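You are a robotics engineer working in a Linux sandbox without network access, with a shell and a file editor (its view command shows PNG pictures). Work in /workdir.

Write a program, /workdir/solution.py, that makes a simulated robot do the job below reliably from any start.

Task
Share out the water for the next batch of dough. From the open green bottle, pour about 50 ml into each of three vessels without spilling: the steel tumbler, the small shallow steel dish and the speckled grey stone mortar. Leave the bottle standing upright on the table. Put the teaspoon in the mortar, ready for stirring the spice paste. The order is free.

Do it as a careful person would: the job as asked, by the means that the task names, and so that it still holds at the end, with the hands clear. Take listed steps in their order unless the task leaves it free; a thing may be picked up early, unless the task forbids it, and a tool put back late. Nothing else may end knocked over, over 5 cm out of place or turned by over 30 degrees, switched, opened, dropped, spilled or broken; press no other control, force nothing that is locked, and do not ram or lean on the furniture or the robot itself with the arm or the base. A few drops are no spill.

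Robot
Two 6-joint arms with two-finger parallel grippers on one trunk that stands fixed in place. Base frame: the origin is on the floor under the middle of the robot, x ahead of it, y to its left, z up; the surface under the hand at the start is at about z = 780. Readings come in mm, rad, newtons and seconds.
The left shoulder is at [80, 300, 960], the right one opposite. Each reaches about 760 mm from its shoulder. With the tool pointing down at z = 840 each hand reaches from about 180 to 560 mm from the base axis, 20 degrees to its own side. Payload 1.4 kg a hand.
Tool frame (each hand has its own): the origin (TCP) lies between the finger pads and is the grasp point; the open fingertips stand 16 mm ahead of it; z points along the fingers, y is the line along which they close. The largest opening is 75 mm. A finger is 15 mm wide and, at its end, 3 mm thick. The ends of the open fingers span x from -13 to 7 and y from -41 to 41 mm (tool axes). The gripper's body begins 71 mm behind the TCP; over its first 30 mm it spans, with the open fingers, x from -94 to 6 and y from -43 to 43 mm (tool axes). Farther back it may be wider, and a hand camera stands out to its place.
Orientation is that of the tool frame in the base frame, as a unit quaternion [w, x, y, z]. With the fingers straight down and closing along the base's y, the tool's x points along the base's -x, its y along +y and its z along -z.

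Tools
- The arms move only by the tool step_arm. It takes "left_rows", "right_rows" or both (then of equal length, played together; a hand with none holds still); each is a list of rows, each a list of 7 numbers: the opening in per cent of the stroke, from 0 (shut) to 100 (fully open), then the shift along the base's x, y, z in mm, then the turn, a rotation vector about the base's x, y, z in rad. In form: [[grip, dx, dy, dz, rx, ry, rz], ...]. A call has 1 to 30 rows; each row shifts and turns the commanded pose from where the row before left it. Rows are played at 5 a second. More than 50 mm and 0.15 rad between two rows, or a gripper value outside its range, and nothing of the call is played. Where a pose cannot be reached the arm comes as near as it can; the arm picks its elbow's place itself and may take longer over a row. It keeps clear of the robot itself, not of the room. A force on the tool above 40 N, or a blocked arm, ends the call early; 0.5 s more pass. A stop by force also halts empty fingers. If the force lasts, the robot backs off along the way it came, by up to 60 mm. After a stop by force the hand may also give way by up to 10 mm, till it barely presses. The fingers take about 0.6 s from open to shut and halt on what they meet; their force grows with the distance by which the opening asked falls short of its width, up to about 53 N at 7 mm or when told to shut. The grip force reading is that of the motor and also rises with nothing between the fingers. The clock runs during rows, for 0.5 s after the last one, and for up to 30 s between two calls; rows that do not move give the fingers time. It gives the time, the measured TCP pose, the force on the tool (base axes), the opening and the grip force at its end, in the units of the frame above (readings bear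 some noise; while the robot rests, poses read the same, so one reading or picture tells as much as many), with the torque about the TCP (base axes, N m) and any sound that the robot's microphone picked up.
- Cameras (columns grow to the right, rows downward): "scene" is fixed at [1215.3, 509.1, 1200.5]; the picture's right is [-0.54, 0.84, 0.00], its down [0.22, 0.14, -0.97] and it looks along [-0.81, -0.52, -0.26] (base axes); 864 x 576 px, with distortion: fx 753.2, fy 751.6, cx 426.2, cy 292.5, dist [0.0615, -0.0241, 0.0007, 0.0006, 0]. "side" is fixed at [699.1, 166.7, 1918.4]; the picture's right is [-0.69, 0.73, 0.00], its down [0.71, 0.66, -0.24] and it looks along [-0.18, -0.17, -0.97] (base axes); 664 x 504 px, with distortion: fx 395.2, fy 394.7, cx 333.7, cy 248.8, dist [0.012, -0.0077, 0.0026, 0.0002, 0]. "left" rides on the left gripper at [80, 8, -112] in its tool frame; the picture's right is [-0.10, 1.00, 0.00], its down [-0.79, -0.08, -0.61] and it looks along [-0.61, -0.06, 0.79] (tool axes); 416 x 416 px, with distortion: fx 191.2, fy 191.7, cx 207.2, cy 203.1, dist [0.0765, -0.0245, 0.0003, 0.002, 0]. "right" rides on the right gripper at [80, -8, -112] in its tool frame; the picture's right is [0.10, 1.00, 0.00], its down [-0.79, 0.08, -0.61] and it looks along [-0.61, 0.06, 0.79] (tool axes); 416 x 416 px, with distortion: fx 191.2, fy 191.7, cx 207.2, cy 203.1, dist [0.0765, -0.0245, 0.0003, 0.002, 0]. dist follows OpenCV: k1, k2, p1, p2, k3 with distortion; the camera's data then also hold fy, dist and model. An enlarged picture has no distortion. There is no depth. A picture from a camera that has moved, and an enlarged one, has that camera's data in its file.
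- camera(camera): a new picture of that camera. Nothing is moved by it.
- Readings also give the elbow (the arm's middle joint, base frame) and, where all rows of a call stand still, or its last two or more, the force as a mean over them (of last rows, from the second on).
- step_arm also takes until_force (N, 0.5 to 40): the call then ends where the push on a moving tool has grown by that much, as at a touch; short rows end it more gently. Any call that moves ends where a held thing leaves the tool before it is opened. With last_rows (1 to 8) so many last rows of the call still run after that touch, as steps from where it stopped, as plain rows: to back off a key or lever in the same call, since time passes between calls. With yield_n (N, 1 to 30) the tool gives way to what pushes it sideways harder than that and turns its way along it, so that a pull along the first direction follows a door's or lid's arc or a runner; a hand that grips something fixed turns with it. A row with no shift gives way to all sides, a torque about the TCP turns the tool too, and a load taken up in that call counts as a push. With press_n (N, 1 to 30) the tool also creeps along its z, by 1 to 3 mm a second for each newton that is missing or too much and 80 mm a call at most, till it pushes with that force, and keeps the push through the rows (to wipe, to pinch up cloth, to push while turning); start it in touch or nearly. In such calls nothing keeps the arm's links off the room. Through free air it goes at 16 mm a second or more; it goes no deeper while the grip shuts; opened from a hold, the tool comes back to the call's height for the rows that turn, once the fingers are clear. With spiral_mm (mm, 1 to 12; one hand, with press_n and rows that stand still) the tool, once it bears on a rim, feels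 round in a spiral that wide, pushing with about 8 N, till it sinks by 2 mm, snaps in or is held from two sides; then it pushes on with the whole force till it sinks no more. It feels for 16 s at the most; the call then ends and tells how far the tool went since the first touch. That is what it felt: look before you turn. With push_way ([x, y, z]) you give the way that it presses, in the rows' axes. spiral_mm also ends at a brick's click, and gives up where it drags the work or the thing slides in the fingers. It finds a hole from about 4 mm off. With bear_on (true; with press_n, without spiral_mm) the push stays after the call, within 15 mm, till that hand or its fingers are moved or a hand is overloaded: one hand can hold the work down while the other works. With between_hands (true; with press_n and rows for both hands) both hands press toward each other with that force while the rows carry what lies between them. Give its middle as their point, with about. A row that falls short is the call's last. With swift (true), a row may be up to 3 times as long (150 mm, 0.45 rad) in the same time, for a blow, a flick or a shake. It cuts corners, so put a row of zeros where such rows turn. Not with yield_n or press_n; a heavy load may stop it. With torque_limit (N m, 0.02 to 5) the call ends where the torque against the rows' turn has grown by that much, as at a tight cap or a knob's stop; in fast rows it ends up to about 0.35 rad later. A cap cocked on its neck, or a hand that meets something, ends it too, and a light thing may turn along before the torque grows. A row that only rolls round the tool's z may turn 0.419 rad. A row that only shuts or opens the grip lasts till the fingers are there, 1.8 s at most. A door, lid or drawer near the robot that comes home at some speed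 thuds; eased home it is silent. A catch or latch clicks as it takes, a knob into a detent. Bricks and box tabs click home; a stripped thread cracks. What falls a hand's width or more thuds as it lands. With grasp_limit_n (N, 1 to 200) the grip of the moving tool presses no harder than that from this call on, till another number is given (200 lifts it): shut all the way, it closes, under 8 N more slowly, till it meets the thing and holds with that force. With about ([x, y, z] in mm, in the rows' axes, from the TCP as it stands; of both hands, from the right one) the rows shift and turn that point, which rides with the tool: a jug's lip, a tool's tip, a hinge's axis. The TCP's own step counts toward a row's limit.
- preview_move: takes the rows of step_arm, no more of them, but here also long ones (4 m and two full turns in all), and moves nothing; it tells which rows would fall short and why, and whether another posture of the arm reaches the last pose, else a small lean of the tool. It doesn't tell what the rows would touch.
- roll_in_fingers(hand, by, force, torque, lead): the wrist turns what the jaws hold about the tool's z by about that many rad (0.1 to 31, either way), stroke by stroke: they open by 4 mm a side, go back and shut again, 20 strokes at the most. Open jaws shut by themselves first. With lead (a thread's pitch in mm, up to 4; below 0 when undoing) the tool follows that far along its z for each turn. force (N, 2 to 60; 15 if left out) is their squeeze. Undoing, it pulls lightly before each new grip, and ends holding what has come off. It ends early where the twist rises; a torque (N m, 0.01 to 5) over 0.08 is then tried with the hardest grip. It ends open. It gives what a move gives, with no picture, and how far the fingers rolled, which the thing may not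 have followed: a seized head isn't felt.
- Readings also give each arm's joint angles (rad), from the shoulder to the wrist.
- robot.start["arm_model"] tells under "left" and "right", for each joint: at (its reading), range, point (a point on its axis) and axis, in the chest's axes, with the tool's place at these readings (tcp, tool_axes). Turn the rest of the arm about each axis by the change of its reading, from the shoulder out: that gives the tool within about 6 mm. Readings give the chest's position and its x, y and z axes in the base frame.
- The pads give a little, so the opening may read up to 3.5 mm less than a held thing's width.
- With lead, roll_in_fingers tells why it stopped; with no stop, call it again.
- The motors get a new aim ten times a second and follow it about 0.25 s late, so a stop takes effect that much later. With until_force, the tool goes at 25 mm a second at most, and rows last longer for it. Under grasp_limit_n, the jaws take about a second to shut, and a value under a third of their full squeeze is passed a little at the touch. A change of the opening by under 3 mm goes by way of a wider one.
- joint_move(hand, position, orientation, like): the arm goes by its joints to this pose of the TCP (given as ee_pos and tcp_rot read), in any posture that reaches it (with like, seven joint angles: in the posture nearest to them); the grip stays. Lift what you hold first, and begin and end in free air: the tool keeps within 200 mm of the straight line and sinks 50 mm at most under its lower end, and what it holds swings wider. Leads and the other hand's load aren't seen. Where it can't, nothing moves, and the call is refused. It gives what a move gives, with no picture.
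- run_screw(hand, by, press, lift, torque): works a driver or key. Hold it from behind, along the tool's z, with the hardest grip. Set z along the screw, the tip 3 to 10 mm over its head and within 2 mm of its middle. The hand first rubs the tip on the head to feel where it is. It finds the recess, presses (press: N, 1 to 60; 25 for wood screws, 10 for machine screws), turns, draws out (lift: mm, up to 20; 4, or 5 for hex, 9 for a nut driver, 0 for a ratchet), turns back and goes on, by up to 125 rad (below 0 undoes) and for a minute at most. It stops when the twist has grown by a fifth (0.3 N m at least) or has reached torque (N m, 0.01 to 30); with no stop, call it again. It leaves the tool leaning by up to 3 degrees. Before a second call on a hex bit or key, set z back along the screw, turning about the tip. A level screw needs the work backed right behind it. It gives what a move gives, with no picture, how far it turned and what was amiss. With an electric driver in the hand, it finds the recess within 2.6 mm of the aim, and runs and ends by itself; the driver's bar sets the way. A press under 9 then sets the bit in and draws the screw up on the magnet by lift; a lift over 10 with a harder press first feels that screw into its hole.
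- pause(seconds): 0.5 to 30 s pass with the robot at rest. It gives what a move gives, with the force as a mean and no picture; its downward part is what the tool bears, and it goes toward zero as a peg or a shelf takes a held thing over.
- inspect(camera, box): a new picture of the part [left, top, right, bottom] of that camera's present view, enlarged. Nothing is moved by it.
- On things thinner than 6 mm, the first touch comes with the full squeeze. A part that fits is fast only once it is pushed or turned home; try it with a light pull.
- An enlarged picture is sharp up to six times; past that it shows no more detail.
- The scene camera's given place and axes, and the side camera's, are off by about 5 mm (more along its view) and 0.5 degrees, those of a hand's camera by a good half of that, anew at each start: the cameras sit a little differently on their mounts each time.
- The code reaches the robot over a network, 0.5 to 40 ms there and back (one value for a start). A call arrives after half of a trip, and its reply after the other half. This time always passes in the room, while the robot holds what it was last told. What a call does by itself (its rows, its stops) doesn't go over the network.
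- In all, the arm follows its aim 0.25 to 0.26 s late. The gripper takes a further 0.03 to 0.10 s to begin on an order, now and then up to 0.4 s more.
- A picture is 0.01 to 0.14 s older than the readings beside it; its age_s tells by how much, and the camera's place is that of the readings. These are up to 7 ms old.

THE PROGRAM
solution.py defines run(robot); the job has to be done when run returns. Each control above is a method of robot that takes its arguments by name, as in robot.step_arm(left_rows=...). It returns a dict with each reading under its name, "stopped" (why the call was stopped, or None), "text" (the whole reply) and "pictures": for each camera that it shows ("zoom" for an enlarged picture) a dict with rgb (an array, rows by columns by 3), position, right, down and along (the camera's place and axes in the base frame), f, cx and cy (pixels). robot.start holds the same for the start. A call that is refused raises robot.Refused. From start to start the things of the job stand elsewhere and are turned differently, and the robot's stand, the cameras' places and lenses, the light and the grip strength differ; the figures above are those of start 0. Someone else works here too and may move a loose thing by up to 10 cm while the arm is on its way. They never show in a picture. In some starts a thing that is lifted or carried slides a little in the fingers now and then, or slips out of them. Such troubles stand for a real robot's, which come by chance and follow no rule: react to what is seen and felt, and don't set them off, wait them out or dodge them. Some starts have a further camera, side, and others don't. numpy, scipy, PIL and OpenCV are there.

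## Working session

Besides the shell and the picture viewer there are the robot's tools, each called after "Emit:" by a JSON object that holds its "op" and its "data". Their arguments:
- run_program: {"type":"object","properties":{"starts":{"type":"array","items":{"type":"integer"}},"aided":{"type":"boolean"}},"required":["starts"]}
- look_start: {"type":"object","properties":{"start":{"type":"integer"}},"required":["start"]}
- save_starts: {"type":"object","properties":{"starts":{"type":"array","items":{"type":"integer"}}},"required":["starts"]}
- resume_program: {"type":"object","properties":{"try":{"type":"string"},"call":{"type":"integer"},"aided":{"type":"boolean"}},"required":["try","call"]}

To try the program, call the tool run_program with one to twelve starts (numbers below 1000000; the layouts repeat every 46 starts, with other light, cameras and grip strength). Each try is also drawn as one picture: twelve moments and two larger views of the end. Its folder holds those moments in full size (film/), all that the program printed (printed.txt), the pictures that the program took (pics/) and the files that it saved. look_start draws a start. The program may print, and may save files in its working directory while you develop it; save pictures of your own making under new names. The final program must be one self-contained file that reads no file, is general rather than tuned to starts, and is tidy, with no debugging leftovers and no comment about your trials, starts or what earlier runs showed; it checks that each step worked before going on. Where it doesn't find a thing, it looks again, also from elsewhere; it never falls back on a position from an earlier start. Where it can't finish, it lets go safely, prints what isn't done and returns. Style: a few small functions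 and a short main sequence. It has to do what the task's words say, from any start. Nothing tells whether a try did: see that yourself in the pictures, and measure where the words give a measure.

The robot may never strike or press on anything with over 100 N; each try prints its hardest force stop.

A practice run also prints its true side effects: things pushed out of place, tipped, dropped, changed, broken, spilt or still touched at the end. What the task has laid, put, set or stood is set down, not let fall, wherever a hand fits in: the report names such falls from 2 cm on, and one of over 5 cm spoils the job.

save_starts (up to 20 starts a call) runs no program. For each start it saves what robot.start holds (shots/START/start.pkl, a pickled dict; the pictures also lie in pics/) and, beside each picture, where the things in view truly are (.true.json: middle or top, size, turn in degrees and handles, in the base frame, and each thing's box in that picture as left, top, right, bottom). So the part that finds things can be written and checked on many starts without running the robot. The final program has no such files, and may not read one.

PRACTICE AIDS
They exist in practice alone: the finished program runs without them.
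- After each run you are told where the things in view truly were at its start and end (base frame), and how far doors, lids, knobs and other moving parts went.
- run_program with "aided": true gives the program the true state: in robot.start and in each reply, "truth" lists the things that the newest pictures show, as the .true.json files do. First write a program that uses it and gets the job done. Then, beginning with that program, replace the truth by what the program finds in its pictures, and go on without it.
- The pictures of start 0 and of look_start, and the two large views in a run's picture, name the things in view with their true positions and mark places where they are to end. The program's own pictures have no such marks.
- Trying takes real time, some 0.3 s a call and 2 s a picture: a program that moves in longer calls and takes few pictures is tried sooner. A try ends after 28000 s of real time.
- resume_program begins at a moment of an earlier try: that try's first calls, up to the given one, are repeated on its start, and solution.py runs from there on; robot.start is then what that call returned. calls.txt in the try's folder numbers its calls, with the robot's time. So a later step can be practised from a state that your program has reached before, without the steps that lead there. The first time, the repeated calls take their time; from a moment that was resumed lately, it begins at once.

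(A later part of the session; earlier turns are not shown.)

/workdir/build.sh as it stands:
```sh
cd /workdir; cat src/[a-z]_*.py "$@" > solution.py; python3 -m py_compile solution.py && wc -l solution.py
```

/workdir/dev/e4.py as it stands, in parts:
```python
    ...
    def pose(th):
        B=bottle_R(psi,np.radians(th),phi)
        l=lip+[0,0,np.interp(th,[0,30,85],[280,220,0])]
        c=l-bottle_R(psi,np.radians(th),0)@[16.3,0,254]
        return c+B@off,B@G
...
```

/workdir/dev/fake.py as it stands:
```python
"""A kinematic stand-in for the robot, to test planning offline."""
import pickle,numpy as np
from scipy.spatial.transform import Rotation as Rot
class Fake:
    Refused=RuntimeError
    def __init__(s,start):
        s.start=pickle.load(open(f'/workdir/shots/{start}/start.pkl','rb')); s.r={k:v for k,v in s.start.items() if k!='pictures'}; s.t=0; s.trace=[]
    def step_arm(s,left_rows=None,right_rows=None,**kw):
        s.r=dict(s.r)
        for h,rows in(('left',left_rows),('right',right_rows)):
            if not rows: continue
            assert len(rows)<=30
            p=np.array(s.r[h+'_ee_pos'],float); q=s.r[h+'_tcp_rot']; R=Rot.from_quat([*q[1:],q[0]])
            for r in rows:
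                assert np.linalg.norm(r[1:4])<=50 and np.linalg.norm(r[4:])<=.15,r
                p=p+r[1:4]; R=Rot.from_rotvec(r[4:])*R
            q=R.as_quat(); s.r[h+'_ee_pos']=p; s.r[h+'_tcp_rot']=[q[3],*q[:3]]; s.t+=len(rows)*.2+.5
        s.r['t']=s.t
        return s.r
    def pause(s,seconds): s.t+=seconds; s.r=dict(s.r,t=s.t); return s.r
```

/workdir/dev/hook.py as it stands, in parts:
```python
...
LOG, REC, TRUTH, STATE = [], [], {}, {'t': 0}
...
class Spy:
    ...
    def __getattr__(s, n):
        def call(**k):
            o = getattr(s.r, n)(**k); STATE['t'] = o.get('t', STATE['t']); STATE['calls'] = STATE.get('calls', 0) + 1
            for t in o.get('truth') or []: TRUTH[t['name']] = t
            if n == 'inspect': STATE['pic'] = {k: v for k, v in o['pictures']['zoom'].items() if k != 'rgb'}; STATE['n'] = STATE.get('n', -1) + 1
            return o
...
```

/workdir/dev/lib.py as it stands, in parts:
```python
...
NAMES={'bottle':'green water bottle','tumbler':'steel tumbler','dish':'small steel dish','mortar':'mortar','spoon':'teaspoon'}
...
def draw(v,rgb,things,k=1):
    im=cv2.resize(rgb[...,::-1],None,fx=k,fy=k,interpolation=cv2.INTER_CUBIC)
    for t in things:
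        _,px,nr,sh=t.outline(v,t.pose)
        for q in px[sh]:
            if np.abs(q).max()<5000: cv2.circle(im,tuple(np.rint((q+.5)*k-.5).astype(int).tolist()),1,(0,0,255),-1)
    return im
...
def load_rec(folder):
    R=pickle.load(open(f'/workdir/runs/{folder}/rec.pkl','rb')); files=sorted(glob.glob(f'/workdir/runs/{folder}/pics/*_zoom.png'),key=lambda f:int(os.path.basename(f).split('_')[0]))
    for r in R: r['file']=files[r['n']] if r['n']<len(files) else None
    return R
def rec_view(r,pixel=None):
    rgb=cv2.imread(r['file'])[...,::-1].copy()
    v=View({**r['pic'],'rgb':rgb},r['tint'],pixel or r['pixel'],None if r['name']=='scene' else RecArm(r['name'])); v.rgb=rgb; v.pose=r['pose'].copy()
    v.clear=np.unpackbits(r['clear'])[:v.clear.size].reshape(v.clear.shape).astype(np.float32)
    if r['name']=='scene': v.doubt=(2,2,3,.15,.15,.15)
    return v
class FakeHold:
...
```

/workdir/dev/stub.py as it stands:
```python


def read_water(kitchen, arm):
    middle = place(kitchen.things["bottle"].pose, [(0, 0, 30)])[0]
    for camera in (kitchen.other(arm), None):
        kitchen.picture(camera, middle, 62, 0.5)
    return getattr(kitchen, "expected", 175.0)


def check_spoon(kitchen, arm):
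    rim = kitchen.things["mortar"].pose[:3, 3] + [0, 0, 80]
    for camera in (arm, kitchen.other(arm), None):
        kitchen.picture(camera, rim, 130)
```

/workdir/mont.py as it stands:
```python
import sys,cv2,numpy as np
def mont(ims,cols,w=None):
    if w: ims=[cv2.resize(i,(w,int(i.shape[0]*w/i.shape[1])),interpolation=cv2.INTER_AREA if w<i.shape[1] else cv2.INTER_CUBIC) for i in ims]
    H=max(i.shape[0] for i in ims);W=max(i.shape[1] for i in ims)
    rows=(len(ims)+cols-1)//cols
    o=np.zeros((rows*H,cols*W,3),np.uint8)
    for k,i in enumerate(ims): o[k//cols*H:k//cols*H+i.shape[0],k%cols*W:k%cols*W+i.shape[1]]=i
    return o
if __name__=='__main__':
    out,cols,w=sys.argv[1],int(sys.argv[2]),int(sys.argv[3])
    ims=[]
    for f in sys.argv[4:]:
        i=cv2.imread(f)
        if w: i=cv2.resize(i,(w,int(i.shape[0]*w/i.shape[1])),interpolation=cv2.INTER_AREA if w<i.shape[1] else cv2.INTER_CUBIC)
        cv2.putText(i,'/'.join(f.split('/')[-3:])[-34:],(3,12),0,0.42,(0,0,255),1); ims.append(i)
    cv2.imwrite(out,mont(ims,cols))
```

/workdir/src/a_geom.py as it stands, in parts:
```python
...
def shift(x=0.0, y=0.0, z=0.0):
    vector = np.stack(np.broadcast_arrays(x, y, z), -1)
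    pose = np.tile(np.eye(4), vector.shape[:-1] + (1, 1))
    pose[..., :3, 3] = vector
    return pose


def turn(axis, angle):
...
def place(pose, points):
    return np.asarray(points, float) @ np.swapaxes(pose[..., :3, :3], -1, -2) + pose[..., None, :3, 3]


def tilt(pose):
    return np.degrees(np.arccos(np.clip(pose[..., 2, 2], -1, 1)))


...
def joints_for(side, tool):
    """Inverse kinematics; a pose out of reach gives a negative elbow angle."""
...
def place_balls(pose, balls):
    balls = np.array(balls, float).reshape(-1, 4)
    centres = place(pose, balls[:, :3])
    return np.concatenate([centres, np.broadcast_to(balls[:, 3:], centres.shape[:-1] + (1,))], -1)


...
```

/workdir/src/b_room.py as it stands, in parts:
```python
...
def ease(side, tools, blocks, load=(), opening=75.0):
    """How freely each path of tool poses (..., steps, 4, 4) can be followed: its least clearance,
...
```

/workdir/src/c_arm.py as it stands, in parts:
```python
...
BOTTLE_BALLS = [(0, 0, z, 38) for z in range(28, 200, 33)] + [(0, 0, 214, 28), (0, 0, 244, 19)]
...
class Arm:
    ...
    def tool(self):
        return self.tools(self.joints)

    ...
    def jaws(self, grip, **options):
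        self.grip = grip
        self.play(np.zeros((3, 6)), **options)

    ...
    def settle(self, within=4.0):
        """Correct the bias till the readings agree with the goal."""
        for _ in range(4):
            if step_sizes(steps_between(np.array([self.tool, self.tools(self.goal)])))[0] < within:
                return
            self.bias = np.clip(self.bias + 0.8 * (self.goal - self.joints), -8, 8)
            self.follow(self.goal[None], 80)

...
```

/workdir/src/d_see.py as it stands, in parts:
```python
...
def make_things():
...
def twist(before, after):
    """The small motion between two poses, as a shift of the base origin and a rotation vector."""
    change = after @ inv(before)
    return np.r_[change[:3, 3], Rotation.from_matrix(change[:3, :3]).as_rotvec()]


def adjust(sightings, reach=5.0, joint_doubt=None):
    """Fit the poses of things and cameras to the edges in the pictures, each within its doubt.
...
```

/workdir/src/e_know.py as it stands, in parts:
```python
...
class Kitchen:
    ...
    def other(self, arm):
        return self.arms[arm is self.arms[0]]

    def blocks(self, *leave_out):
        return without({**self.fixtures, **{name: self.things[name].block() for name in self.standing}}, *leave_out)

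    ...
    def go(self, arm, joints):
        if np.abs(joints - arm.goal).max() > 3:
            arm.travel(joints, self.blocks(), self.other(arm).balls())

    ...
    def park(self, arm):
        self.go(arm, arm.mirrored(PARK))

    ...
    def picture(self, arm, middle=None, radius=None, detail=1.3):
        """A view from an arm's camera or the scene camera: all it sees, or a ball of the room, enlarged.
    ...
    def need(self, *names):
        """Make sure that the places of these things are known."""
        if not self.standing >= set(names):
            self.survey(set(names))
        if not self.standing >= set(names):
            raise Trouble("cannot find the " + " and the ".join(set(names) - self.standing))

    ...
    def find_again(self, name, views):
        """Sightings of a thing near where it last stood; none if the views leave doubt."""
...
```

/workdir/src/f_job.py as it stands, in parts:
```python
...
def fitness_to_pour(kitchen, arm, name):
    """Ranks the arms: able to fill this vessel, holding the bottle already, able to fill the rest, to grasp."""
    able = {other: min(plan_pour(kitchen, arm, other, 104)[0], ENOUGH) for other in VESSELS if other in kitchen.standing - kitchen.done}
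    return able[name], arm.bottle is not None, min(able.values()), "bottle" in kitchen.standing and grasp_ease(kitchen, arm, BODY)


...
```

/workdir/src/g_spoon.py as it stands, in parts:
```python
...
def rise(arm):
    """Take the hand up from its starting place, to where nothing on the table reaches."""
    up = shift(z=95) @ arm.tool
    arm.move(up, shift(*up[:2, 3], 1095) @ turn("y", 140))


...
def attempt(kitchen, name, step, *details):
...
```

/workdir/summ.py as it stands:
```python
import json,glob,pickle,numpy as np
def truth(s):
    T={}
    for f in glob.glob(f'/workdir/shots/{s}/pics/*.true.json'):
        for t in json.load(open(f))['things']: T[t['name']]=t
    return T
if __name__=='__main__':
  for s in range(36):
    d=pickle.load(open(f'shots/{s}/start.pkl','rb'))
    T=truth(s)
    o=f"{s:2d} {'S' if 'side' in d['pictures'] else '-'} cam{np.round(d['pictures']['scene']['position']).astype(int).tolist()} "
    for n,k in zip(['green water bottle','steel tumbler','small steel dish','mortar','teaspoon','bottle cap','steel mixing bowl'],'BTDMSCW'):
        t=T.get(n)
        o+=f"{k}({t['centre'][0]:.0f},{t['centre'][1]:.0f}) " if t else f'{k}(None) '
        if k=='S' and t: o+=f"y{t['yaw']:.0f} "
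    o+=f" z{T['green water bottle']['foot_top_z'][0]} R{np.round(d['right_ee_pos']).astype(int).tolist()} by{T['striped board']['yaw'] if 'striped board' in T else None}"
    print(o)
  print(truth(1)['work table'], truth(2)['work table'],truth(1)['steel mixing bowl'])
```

View /workdir/v/g.png

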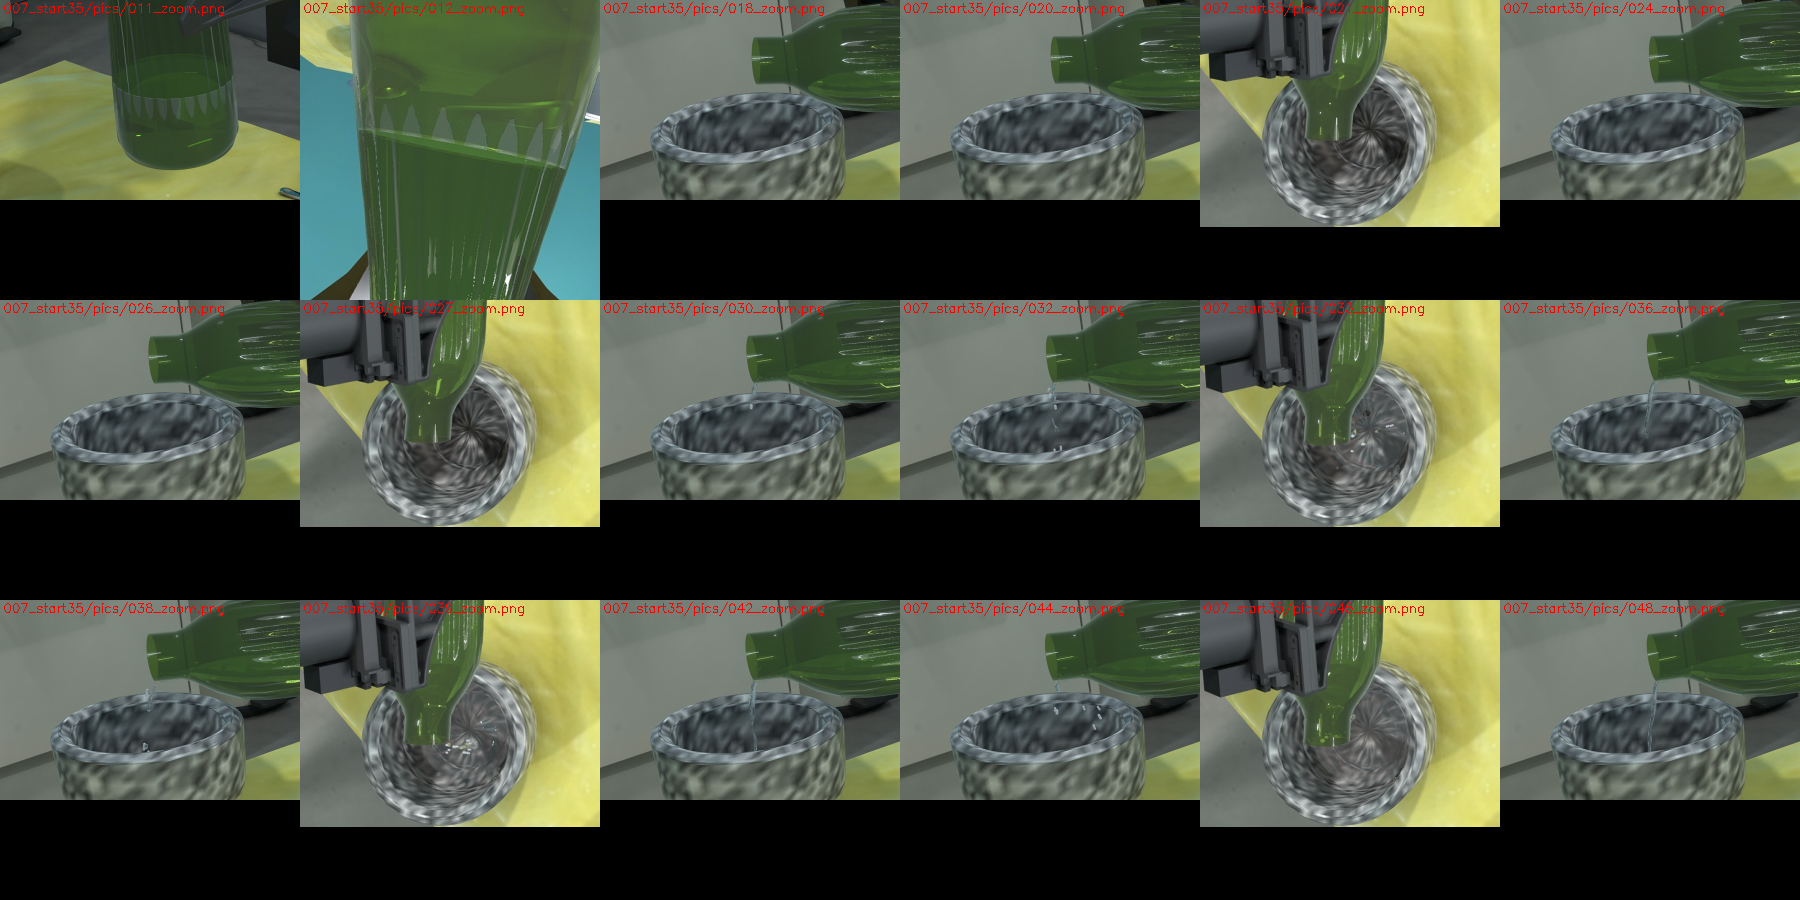

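```bash
cd /workdir/dev && cat > t_creep.py <<'E'
from lib import *
for folder in sys.argv[1:]:
    R=load_rec(folder); print(folder)
    for k,r in enumerate(R):
        if r['by'][-1] in('gauge','aim_bottle') and r['name']=='scene':
            a=FakeHold(r); T=r['truth'][NAMES['bottle']]; side=1 if a.name=='left' else -1
            print(k,r['by'][-1][:5],a.name[0],'true centre in tool',place(inv(a.tool),[T['centre']])[0].round(1),'believed',place(a.bottle,[(0,0,127)])[0].round(1),'axis',np.degrees(a.bottle[1:3,2]).round(1),'tilt',T['tilt'],round(tilt(a.tool@a.bottle),1),'gravity in tool',-a.tool[2,:3].round(1),joints_for(side,a.tool).round())
E
python3 t_creep.py 010_start35 010_start3 010_start0 010_start1
```

```text
010_start35
16 gauge r true centre in tool [-17.7   9.8   1.5] believed [-15.7   0.2  -5.4] axis [ 0.3 -6.3] tilt 1 0.0 gravity in tool [ 1.  -0.   0.1] [27.  6. 95. -5. 12.  2.]
20 aim_b r true centre in tool [-30.7   0.    3.1] believed [-21.7   7.7   4. ] axis [ 0.9 -6.8] tilt 81 83.1 gravity in tool [0.1 1.  0.3] [-44.  12. 120. -27.  -8. -86.]
22 gauge r true centre in tool [-14.6   8.1   3.3] believed [-21.6   4.8   5.6] axis [-3.9 -7.4] tilt 7 0.5 gravity in tool [1.  0.1 0.1] [27.  4. 98. -5. 13. -3.]
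26 aim_b r true centre in tool [-28.   -0.5   4.9] believed [-19.1   6.2   6.9] axis [  0.3 -11.8] tilt 82 82.9 gravity in tool [0.1 1.  0.3] [-40.  12. 121. -27.  -0. -86.]
28 gauge r true centre in tool [-13.5  10.    3.8] believed [ 1.7  1.1 12.2] axis [ -3.5 -13. ] tilt 5 1.0 gravity in tool [1.  0.1 0.2] [28.  4. 87. 12. 14. -1.]
32 aim_b r true centre in tool [-2.4  3.9  9.7] believed [-15.6   2.1   7.1] axis [ -4.1 -14.8] tilt 78 83.2 gravity in tool [ 0.1 -0.9  0.3] [ 36.  31.  95. -19.   2.  84.]
34 gauge r true centre in tool [-7.2 10.8  5.8] believed [-4.4  9.2 16.5] axis [  1.2 -14.4] tilt 2 1.0 gravity in tool [ 1.  -0.   0.2] [26.  3. 88. 14. 10.  4.]
38 aim_b r true centre in tool [ 2.7  2.8 12.4] believed [-12.9   9.7   9. ] axis [  0.6 -15.2] tilt 83 83.2 gravity in tool [ 0.  -1.   0.3] [ 36.  32.  98. -24.   1.  88.]
40 gauge r true centre in tool [-7.7 10.2  5.1] believed [ 0.6  6.  15.9] axis [  0.5 -15.6] tilt 1 0.5 gravity in tool [ 1.  -0.   0.3] [26.  4. 85. 17. 10.  4.]
44 aim_b r true centre in tool [-11.2  -2.4  11.9] believed [-7.7  6.9  4.7] axis [  0.1 -16. ] tilt 84 82.8 gravity in tool [0.1 1.  0.3] [ 42.  19. 131. -42.  17. -82.]
46 gauge r true centre in tool [-6.  10.5  7.8] believed [-1.4 12.1  1.1] axis [ -1.1 -12.4] tilt 2 0.2 gravity in tool [1.  0.  0.2] [26.  6. 86. 10. 11.  1.]
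010_start3
24 gauge r true centre in tool [-11.4  -2.7 -13. ] believed [-13.8  -0.3  -5.4] axis [-0.  -5.9] tilt 0 0.1 gravity in tool [1.  0.  0.1] [27.  6. 95. -5. 13.  1.]
28 aim_b r true centre in tool [-8.8  5.7 -9.7] believed [-11.5   1.5 -17.3] axis [ 1.1 -6.1] tilt 79 82.6 gravity in tool [0.1 0.9 0.5] [-44.  -8. 130.  -0. -10. -90.]
30 gauge r true centre in tool [-10.9  -3.1 -14.7] believed [ -7.9  10.6 -11.6] axis [-3.1 -5.9] tilt 3 0.4 gravity in tool [1.  0.1 0.1] [26.  7. 93. -4. 11. -2.]
34 aim_b r true centre in tool [ -7.    5.  -10.5] believed [-11.   -0.2 -18.7] axis [ 0.4 -7.2] tilt 80 82.4 gravity in tool [0.1 0.9 0.5] [-39. -13. 134.   0.   4. -82.]
36 gauge r true centre in tool [ -7.9  -2.7 -17.7] believed [-12.5  -2.1  -0.3] axis [ -0. -10.] tilt 2 0.5 gravity in tool [1.  0.  0.2] [28.  6. 92.  3. 13.  2.]
40 aim_b r true centre in tool [-14.3  -4.9 -16.2] believed [ -6.5  -0.1 -21.4] axis [ -0.9 -12.5] tilt 82 82.8 gravity in tool [-0.  -0.7  0.7] [28. 44. 54. 37.  5. 97.]
42 gauge r true centre in tool [ -6.8  -2.1 -17.7] believed [-12.7 -10.2 -17. ] axis [ -1.6 -11.6] tilt 1 0.5 gravity in tool [1.  0.  0.2] [28. 10. 87.  6. 13.  1.]
46 aim_b r true centre in tool [  0.8   7.  -16.2] believed [ -5.   -0.  -21.7] axis [ -0.8 -12.5] tilt 78 83.1 gravity in tool [-0.   0.7  0.7] [  8.  42.  58.  36.  -1. -95.]
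48 gauge r true centre in tool [  0.3  -3.6 -17.7] believed [ -0.6  10.3 -17. ] axis [ -0.2 -17.5] tilt 1 0.5 gravity in tool [1.  0.  0.3] [25. 12. 77. 20.  9.  2.]
52 aim_b r true centre in tool [ -6.1  -6.1 -13.8] believed [  2.2  -1.3 -22. ] axis [ -0.1 -17.5] tilt 82 82.6 gravity in tool [-0.1 -0.5  0.8] [ 58.  35.  75.  39.  -2. 101.]
54 gauge r true centre in tool [ -0.2  -3.3 -16.2] believed [ -0.9 -13.5 -15.8] axis [  1.6 -18.6] tilt 3 0.6 gravity in tool [ 0.9 -0.   0.3] [28. 13. 75. 22. 10.  6.]
010_start0
24 gauge r true centre in tool [-11.   -2.6 -21. ] believed [-16.9  -0.2  -5.5] axis [-0.4 -6.4] tilt 1 0.2 gravity in tool [1.  0.  0.1] [27.  6. 95. -5. 12.  1.]
28 aim_b r true centre in tool [-28.8 -12.1 -17.4] believed [-10.2  -1.9 -14. ] axis [-0.6 -5. ] tilt 83 83.0 gravity in tool [ 0.1 -0.9  0.5] [ -2.   0. 122.  -2.   6.  87.]
30 gauge r true centre in tool [-10.4  -3.6 -20.7] believed [-28.3 -11.6 -10. ] axis [-1.4 -6. ] tilt 1 0.3 gravity in tool [1.  0.  0.1] [29.  8. 97. -9. 14.  0.]
34 aim_b r true centre in tool [-28.4 -12.8 -17.8] believed [-10.5  -2.5 -13.5] axis [-1.  -5.6] tilt 83 82.9 gravity in tool [ 0.1 -0.9  0.5] [ -2.  -1. 122.  -1.   5.  87.]
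36 gauge r true centre in tool [ -9.9  -3.4 -20. ] believed [-26.7 -11.6  -9.9] axis [-1.4 -6.1] tilt 1 0.4 gravity in tool [1.  0.  0.1] [29.  8. 97. -8. 13.  1.]
40 aim_b r true centre in tool [-19.6 -11.2 -19.4] believed [-10.   -2.4 -13.1] axis [-0.9 -5.6] tilt 82 83.0 gravity in tool [ 0.1 -1.   0.3] [ 35.  20. 115. -30.  10.  86.]
42 gauge r true centre in tool [-10.6  -1.7 -20.3] believed [-21.5 -11.8 -13.6] axis [-0.3 -5.8] tilt 1 0.4 gravity in tool [ 1.  -0.   0.1] [29.  9. 95. -8. 13.  1.]
46 aim_b r true centre in tool [-20.  -12.3 -19.5] believed [ -9.9  -1.4 -13.8] axis [-0.7 -5.1] tilt 82 82.5 gravity in tool [ 0.1 -1.   0.3] [ 35.  20. 116. -30.  12.  86.]
48 gauge r true centre in tool [-10.7  -1.1 -20.6] believed [-21.5  -6.3 -11.6] axis [-0.2 -5.9] tilt 1 0.5 gravity in tool [ 1.  -0.   0.1] [28.  8. 96. -8. 12.  1.]
52 aim_b r true centre in tool [-12.7 -17.4 -13.8] believed [-10.7   0.8 -12.6] axis [-0.8 -5.3] tilt 82 82.5 gravity in tool [ 0.1 -0.9  0.5] [ 54.  25. 107. -12.   2.  85.]
54 gauge r true centre in tool [-10.3  -0.9 -20.8] believed [-15.2 -16.5 -10.1] axis [-0.7 -6.6] tilt 1 0.3 gravity in tool [1.  0.  0.1] [29.  8. 93. -5. 14.  1.]
010_start1
16 gauge l true centre in tool [-12.9  -2.2 -12.7] believed [-13.2   0.6  -5.4] axis [ 0.1 -5.7] tilt 2 0.3 gravity in tool [ 1.  -0.   0.1] [-28.   6.  96.  -6. -13.  -1.]
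20 aim_b l true centre in tool [-7.7  1.2 -9.8] believed [-14.9   1.6  -6.5] axis [ 0.2 -7.3] tilt 82 83.0 gravity in tool [0.1 1.  0. ] [-60.  52.  68. -30.   8. -83.]
22 gauge l true centre in tool [-11.5  -3.4 -13.2] believed [-30.2   4.5 -11.1] axis [-1.7 -9.4] tilt 2 0.9 gravity in tool [1.  0.  0.2] [-28.   8.  94.  -3. -13.  -4.]
26 aim_b l true centre in tool [-15.9  -1.2  -9.9] believed [-14.4  -3.   -7.6] axis [-0.  -7.3] tilt 83 83.4 gravity in tool [ 0.1 -1.   0. ] [-44.  54.  65. -29.  -1.  83.]
28 gauge l true centre in tool [ -7.3  -4.2 -19. ] believed [-24.2 -12.6   3.1] axis [-3.7 -4.6] tilt 5 0.5 gravity in tool [1.  0.1 0.1] [-25.   4. 102. -11. -10.  -4.]
40 aim_b r true centre in tool [-13.2   1.2 -14.7] believed [-15.5   0.7  -5.1] axis [ 0.  -6.1] tilt 83 82.9 gravity in tool [ 0.1 -1.   0. ] [ 24.  41.  97. -47.   8.  83.]
42 gauge r true centre in tool [-11.2   2.3 -15.2] believed [-15.8  -0.9  -9.2] axis [-0.7 -7.2] tilt 1 0.6 gravity in tool [1.  0.  0.1] [27.  8. 93. -4. 12.  1.]
46 aim_b r true centre in tool [ -4.8  -0.9 -14.5] believed [-12.5   0.9  -8.9] axis [-0.7 -7.8] tilt 82 83.1 gravity in tool [ 0.1 -1.   0.3] [ 24.  36.  90. -19.   7.  86.]
48 gauge r true centre in tool [ -1.1   2.8 -12.2] believed [-7.1 -1.  -7.9] axis [-0.9 -9.4] tilt 3 0.9 gravity in tool [ 1.  -0.   0.2] [27.  8. 90.  2. 12.  2.]
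52 aim_b r true centre in tool [ 8.5 -4.5 -8.3] believed [-2.5  1.4 -6. ] axis [ -0.9 -11.7] tilt 82 82.8 gravity in tool [ 0.  -0.9  0.5] [ 47.  28. 101.  -8.   7.  92.]
54 gauge r true centre in tool [  4.7   4.8 -11.2] believed [ 5.8 -0.4 -0.4] axis [  0.8 -11.8] tilt 2 0.2 gravity in tool [ 1.  -0.   0.2] [27.  6. 86. 10. 11.  3.]
```

```bash
cd /workdir/dev && cat > t_exam.py <<'E'
from lib import *
ims=[]
for folder in sys.argv[1:]:
  R=load_rec(folder); n=0
  for k,r in enumerate(R):
    if r['by'][0]=='lift_bottle' and r['name']!='scene' and n<3:
        n+=1
        views=[rec_view(q) for q in R[k:k+2]]; K=Kitchen.__new__(Kitchen); K.things=make_things()
        for m,p in r['things'].items(): K.things[m].pose=p
        b=K.things['bottle']; p0=b.pose; c0=views[0].pose
        s=K.find_again('bottle',views); own=[x for x in s if x[0].arm]; rough=own[0][2][:2,3] if own else None; adjust(own or s,4)
        T=r['truth'][NAMES['bottle']]
        print(folder,k,len(s),'before',p0[:2,3]-T['centre'][:2],'rough',rough-T['centre'][:2] if own else None,'fit',b.pose[:2,3]-T['centre'][:2],'cam',views[0].pose[:3,3]-c0[:3,3],np.degrees(twist(c0,views[0].pose)[3:]))
        v=views[0]; f=f'/workdir/v/ex{len(ims)}.png'; cv2.imwrite(f,draw(v,(v.rgb*(0.6+0.4*v.clear[...,None])).astype(np.uint8),[b])); ims.append(f)
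os.system('python3 /workdir/mont.py /workdir/v/aim.png 3 416 '+' '.join(ims))
E
python3 t_exam.py 010_start3 010_start35 010_start0
```

```text
010_start3 9 2 before [-1.24 -0.84] rough [2. 2.] fit [2.22 2.  ] cam [-0.01 -0.01  0.28] [-0.44  0.   -0.  ]
010_start3 11 2 before [2.22 2.  ] rough [2. 4.] fit [1.47 2.97] cam [-0.01 -0.01 -0.13] [ 0.26 -0.25 -0.  ]
010_start3 13 2 before [1.47 2.97] rough [26. -6.] fit [26.23 -7.13] cam [-0.07  0.02  0.55] [ 0.46 -0.39  0.  ]
010_start35 9 2 before [ 0.95 -2.91] rough [-11.  -9.] fit [-11.56  -9.8 ] cam [ 0.    0.   -0.88] [0.32 0.56 0.  ]
010_start35 11 2 before [-11.56  -9.8 ] rough [-15. -11.] fit [-13.94 -10.93] cam [-0.   -0.   -0.71] [0.27 0.22 0.  ]
010_start35 13 2 before [-13.94 -10.93] rough [-5. -3.] fit [-13.72 -10.57] cam [ 0.04  0.02 -0.02] [-0.05 -0.18 -0.  ]
010_start0 9 2 before [9.32 2.74] rough [14.  2.] fit [11.05  0.14] cam [-0.    0.01 -0.96] [-0.17  0.2   0.  ]
010_start0 11 2 before [11.05  0.14] rough [18.  4.] fit [12.51  1.56] cam [-0.01  0.01 -0.33] [-0.19  0.07  0.  ]
010_start0 13 2 before [12.51  1.56] rough [16.  4.] fit [12.32  1.98] cam [-0.01  0.01 -0.35] [-0.13  0.08  0.  ]
```

View /workdir/v/aim.png

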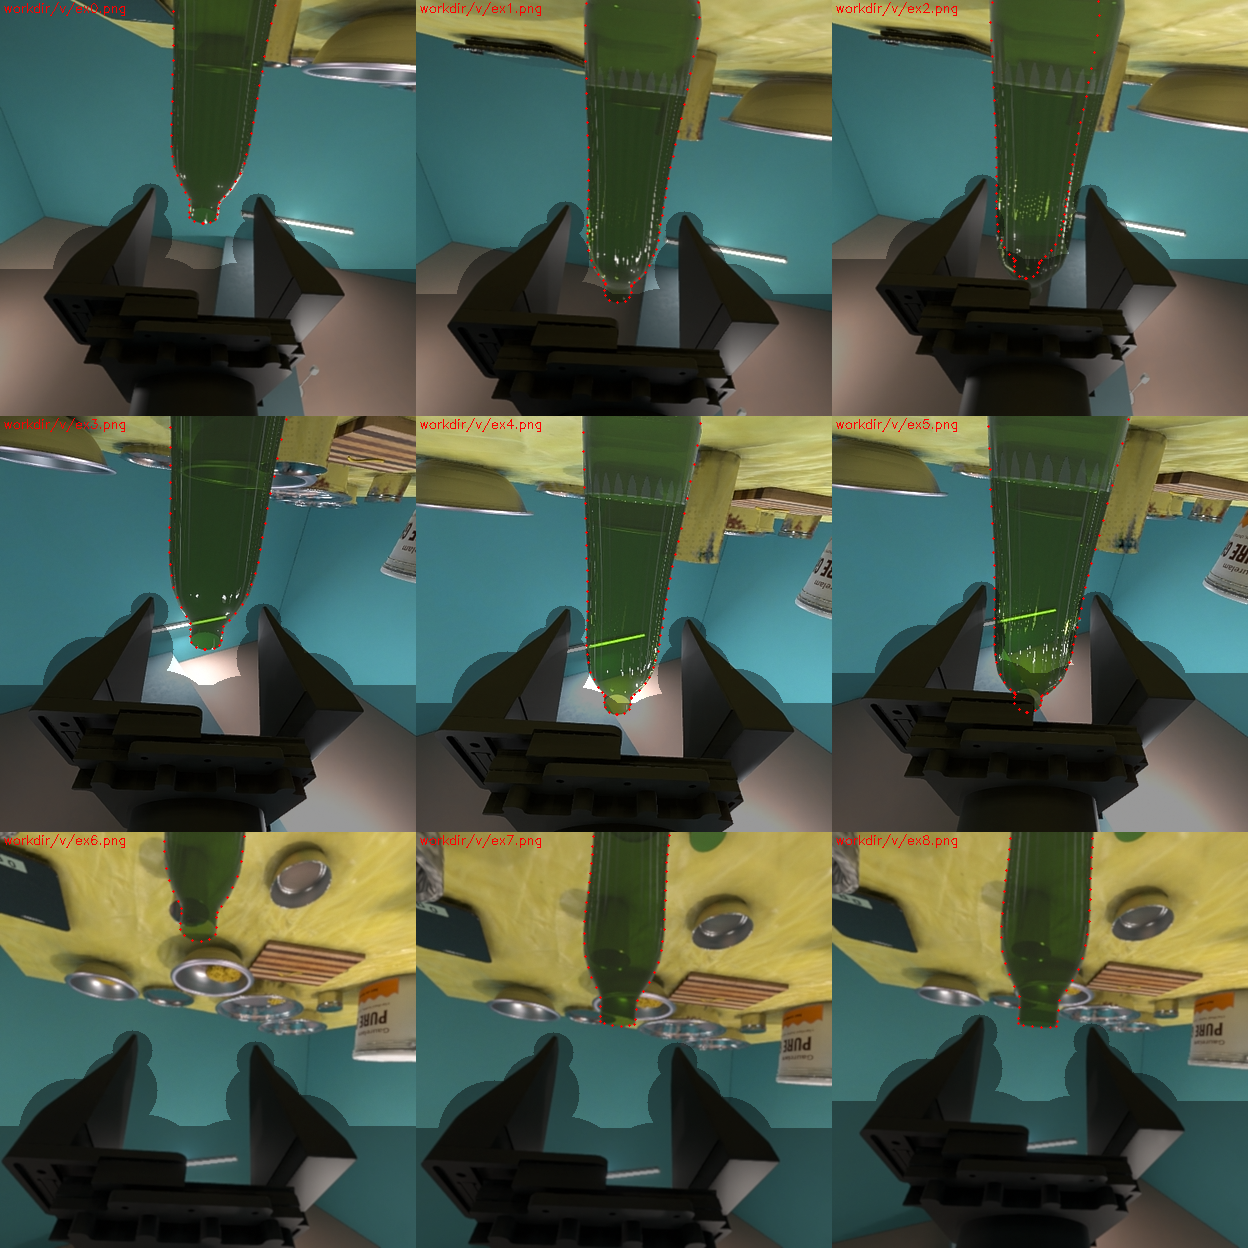

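```bash
cd /workdir && cat > dev/e7.py <<'E'


def run(robot):
    kitchen = Kitchen(robot)
    for arm in kitchen.arms:
        rise(arm)
    kitchen.need("bottle", "mortar", "dish", "tumbler")
    arm = max(kitchen.arms, key=lambda arm: fitness_to_pour(kitchen, arm, "mortar"))
    attempt(kitchen, "take", take_bottle, arm)
    kitchen.park(kitchen.other(arm))
    arm.jaws(0, grasp_limit_n=200)
    rng = np.random.default_rng(1); n = 6000
    poses = (shift(rng.uniform(280, 680, n), arm.side * rng.uniform(-150, 620, n), rng.uniform(880, 1100, n)) @ turn("z", rng.uniform(-180, 180, n))
             @ turn("y", rng.choice([0, 40, 72, 72, 72], n)) @ turn("z", rng.uniform(-180, 180, n)) @ shift(z=-127))
    tools = poses @ inv(arm.bottle)
    good = ease(arm.side, tools[:, None], kitchen.blocks(), place_balls(arm.bottle, BOTTLE_BALLS)) > 30
    joints = list(joints_for(arm.side, tools[good])[:48]); order = [joints.pop(0)]
    while joints:
        order.append(joints.pop(int(np.argmin([norm(j - order[-1]) for j in joints]))))
    out = []
    for j in order + order[::-6]:
        try:
            kitchen.go(arm, j); arm.settle(4)
        except Trouble as t:
            print(t); continue
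        kitchen.picture(arm)
        kitchen.picture(None, place(arm.tool @ arm.bottle, [(0, 0, 127)])[0], 160)
        out.append(dict(name=arm.name, raw=arm.joints - arm.offset, offset=arm.offset, read=arm.reading[arm.name + "_joint angles"], bottle=arm.bottle, mount=arm.mount, n=STATE['n'], fresh=STATE.get('fresh'),
                        truth=TRUTH[NAMES['bottle']], force=arm.reading[arm.name + "_force"], opening=arm.opening, grip=arm.reading[arm.name + "_gripper_force"], command=arm.command))
        pickle.dump(out, open('calib.pkl', 'wb'))
E
sed -i "s/            for t in o.get('truth') or \[\]: TRUTH\[t\['name'\]\] = t/            for t in o.get('truth') or []: TRUTH[t['name']] = t\n            if n == 'inspect': STATE['fresh'] = [t['name'] for t in o.get('truth') or []]/" dev/hook.py
sh build.sh dev/stub.py dev/e7.py dev/hook.py
```

```text
1319 solution.py
```

Emit:
{"op": "run_program", "data": {"starts": [0,3,46,47], "aided": true}}

```text
start 0: the program ran to its end; ended at 378 s after 318 calls; force stops 0; side effects: bottle is still touched; picture: runs/011_start0/film.png
truly, at the start (base frame, mm): green water bottle middle [320.0, -188.0, 907.0], turned 103.0 degrees; steel tumbler middle [511.0, -135.0, 828.0], turned -168.0 degrees; small steel dish middle [434.0, 46.0, 795.0], turned -66.0 degrees; mortar middle [457.0, -432.0, 825.0], turned -164.0 degrees; teaspoon middle [298.0, -422.0, 787.0], turned 89.0 degrees; bottle cap middle [330.0, -90.0, 789.0], turned -90.0 degrees; striped board middle [672.0, 309.0, 788.0], turned -73.0 degrees; hanging ring middle [622.0, 463.0, 785.0], turned to -0.4 degrees (shut -1.0, open 100.0); dough strand middle [710.0, 305.0, 798.0]; kitchen scale tare button middle [654.0,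 -505.0, 799.0], slid to -0.0 (shut 0.0, open 2.0); kitchen scale middle [740.0, -450.0, 789.0], turned -90.0 degrees; dough scrap middle [726.0, 34.0, 794.0]; dough lump middle [780.0, 88.0, 812.0]; dough ring middle [824.0, 369.0, 786.0]; dough ring middle [828.0, 344.0, 786.0]; dough ring middle [822.0, 393.0, 786.0]
truly, at the end (base frame, mm): green water bottle middle [524.0, -136.0, 1068.0], turned 145.0 degrees; steel tumbler middle [511.0, -135.0, 828.0], turned -168.0 degrees; small steel dish middle [434.0, 46.0, 795.0], turned -66.0 degrees; mortar middle [457.0, -432.0, 825.0], turned -164.0 degrees; teaspoon middle [298.0, -422.0, 787.0], turned 89.0 degrees; bottle cap middle [330.0, -90.0, 789.0], turned -90.0 degrees; dough scrap middle [726.0, 34.0, 794.0]; steel mixing bowl middle [785.0, 48.0, 821.0], turned -90.0 degrees; dough lump middle [780.0, 88.0, 812.0]; pail lid middle [600.0, 720.0, 1048.0], turned -90.0 degrees
truly, parts that move: hanging ring turns from -1 (shut) to 100 (open) degrees: -0.4 at the start, -0.4 to -0.4 on the way, -0.4 at the end; kitchen scale tare button slides from 0 (shut) to 2 (open) mm: -0 at the start, -0 to -0 on the way, -0 at the end
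sim 377.6 real 808

start 3: the program ran to its end; ended at 373 s after 314 calls; force stops 0; side effects: bottle is still touched; picture: runs/011_start3/film.png
truly, at the start (base frame, mm): green water bottle middle [438.0, -166.0, 907.0], turned -17.0 degrees; steel tumbler middle [610.0, -122.0, 828.0], turned 150.0 degrees; small steel dish middle [389.0, 73.0, 795.0], turned -71.0 degrees; mortar middle [402.0, -458.0, 825.0], turned 102.0 degrees; work table top [805.0, 350.0, 780.0], turned -90.0 degrees; teaspoon middle [317.0, -316.0, 787.0], turned 148.0 degrees; bottle cap middle [330.0, -40.0, 789.0], turned -90.0 degrees; striped board middle [672.0, 359.0, 788.0], turned -73.0 degrees; kitchen scale tare button middle [654.0, -455.0, 799.0], slid to -0.0 (shut 0.0, open 2.0); hanging ring middle [622.0, 513.0, 785.0], turned to -0.4 degrees (shut -1.0, open 100.0); dough strand middle [710.0, 355.0, 798.0]; kitchen scale middle [740.0, -400.0, 789.0], turned -90.0 degrees; dough scrap middle [726.0, 84.0, 794.0]; dough lump middle [780.0, 138.0, 812.0]; steel mixing bowl middle [785.0, 98.0, 821.0], turned -90.0 degrees; dough ring middle [828.0, 394.0, 786.0]
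truly, at the end (base frame, mm): green water bottle middle [500.0, -104.0, 1061.0], turned -15.0 degrees; steel tumbler middle [610.0, -122.0, 828.0], turned 150.0 degrees; small steel dish middle [389.0, 73.0, 795.0], turned -71.0 degrees; mortar middle [402.0, -458.0, 825.0], turned 102.0 degrees; work table top [805.0, 350.0, 780.0], turned -90.0 degrees; teaspoon middle [317.0, -316.0, 787.0], turned 148.0 degrees; bottle cap middle [330.0, -40.0, 789.0], turned -90.0 degrees; dough scrap middle [726.0, 84.0, 794.0]; steel mixing bowl middle [785.0, 98.0, 821.0], turned -90.0 degrees; dough lump middle [780.0, 138.0, 812.0]
truly, parts that move: kitchen scale tare button slides from 0 (shut) to 2 (open) mm: -0 at the start, -0 to -0 on the way, -0 at the end; hanging ring turns from -1 (shut) to 100 (open) degrees: -0.4 at the start, -0.4 to -0.4 on the way, -0.4 at the end
take: the bottle has been moved
take: the bottle has been moved
sim 372.8 real 912

start 46: the program ran to its end; ended at 378 s after 317 calls; force stops 0; side effects: bottle is still touched; picture: runs/011_start46/film.png
truly, at the start (base frame, mm): green water bottle middle [320.0, -188.0, 907.0], turned 103.0 degrees; steel tumbler middle [511.0, -135.0, 828.0], turned -168.0 degrees; small steel dish middle [434.0, 46.0, 795.0], turned -66.0 degrees; mortar middle [457.0, -432.0, 825.0], turned -164.0 degrees; work table top [805.0, 300.0, 780.0], turned -90.0 degrees; teaspoon middle [298.0, -422.0, 787.0], turned 89.0 degrees; bottle cap middle [330.0, -90.0, 789.0], turned -90.0 degrees; striped board middle [672.0, 309.0, 788.0], turned -73.0 degrees; hanging ring middle [622.0, 463.0, 785.0], turned to -0.4 degrees (shut -1.0, open 100.0); dough strand middle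 [710.0, 305.0, 798.0]; kitchen scale tare button middle [654.0, -505.0, 799.0], slid to -0.0 (shut 0.0, open 2.0); kitchen scale middle [740.0, -450.0, 789.0], turned -90.0 degrees; dough scrap middle [726.0, 34.0, 794.0]; dough lump middle [780.0, 88.0, 812.0]
truly, at the end (base frame, mm): green water bottle middle [541.0, -122.0, 1015.0], turned 108.0 degrees; steel tumbler middle [505.0, -113.0, 828.0], turned -138.0 degrees; small steel dish middle [434.0, 46.0, 795.0], turned -66.0 degrees; mortar middle [457.0, -432.0, 825.0], turned -164.0 degrees; work table top [805.0, 300.0, 780.0], turned -90.0 degrees; teaspoon middle [298.0, -422.0, 787.0], turned 89.0 degrees; bottle cap middle [330.0, -90.0, 789.0], turned -90.0 degrees; dough scrap middle [726.0, 34.0, 794.0]; steel mixing bowl middle [785.0, 48.0, 821.0], turned -90.0 degrees; dough lump middle [780.0, 88.0, 812.0]; pail lid middle [600.0, 720.0, 1048.0], turned -90.0 degrees
truly, parts that move: hanging ring turns from -1 (shut) to 100 (open) degrees: -0.4 at the start, -0.4 to -0.4 on the way, -0.4 at the end; kitchen scale tare button slides from 0 (shut) to 2 (open) mm: -0 at the start, -0 to -0 on the way, -0 at the end
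sim 378.2 real 812

start 47: the program ran to its end; ended at 364 s after 290 calls; force stops 0; side effects: bottle is still touched; picture: runs/011_start47/film.png
truly, at the start (base frame, mm): green water bottle middle [308.0, -183.0, 907.0], turned -7.0 degrees; steel tumbler middle [623.0, -182.0, 828.0], turned 138.0 degrees; small steel dish middle [476.0, -1.0, 795.0], turned 138.0 degrees; mortar middle [465.0, -240.0, 825.0], turned 112.0 degrees; work table top [805.0, 350.0, 780.0], turned -90.0 degrees; teaspoon middle [299.0, -289.0, 787.0], turned -145.0 degrees; bottle cap middle [330.0, -40.0, 789.0], turned -90.0 degrees; striped board middle [672.0, 359.0, 788.0], turned -73.0 degrees; hanging ring middle [622.0, 513.0, 785.0], turned to -0.4 degrees (shut -1.0, open 100.0); dough strand middle [710.0, 355.0, 798.0]; kitchen scale tare button middle [654.0, -455.0, 799.0], slid to -0.0 (shut 0.0, open 2.0); dough scrap middle [726.0, 84.0, 794.0]; dough lump middle [780.0, 138.0, 812.0]; steel mixing bowl middle [785.0, 98.0, 821.0], turned -90.0 degrees
truly, at the end (base frame, mm): green water bottle middle [320.0, 583.0, 1004.0], turned 112.0 degrees; steel tumbler middle [623.0, -182.0, 828.0], turned 138.0 degrees; small steel dish middle [476.0, -1.0, 795.0], turned 138.0 degrees; mortar middle [465.0, -240.0, 825.0], turned 112.0 degrees; work table top [805.0, 350.0, 780.0], turned -90.0 degrees; teaspoon middle [299.0, -289.0, 787.0], turned -145.0 degrees; pail lid middle [601.0, 770.0, 1048.0], turned -90.0 degrees; pail handle middle [536.0, 852.0, 982.0], turned to -0.0 degrees (shut 0.0, open 200.0); white pail middle [601.0, 770.0, 916.0], turned -90.0 degrees; hanging ring middle [622.0, 513.0, 785.0], turned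 to -0.4 degrees (shut -1.0, open 100.0)
truly, parts that move: hanging ring turns from -1 (shut) to 100 (open) degrees: -0.4 at the start, -0.4 to -0.4 on the way, -0.4 at the end; kitchen scale tare button slides from 0 (shut) to 2 (open) mm: -0 at the start, -0 to -0 on the way, -0 at the end; pail handle turns from 0 (shut) to 200 (open) degrees: -0 at the start, -0 to -0 on the way, -0 at the end
sim 364.2 real 785
```

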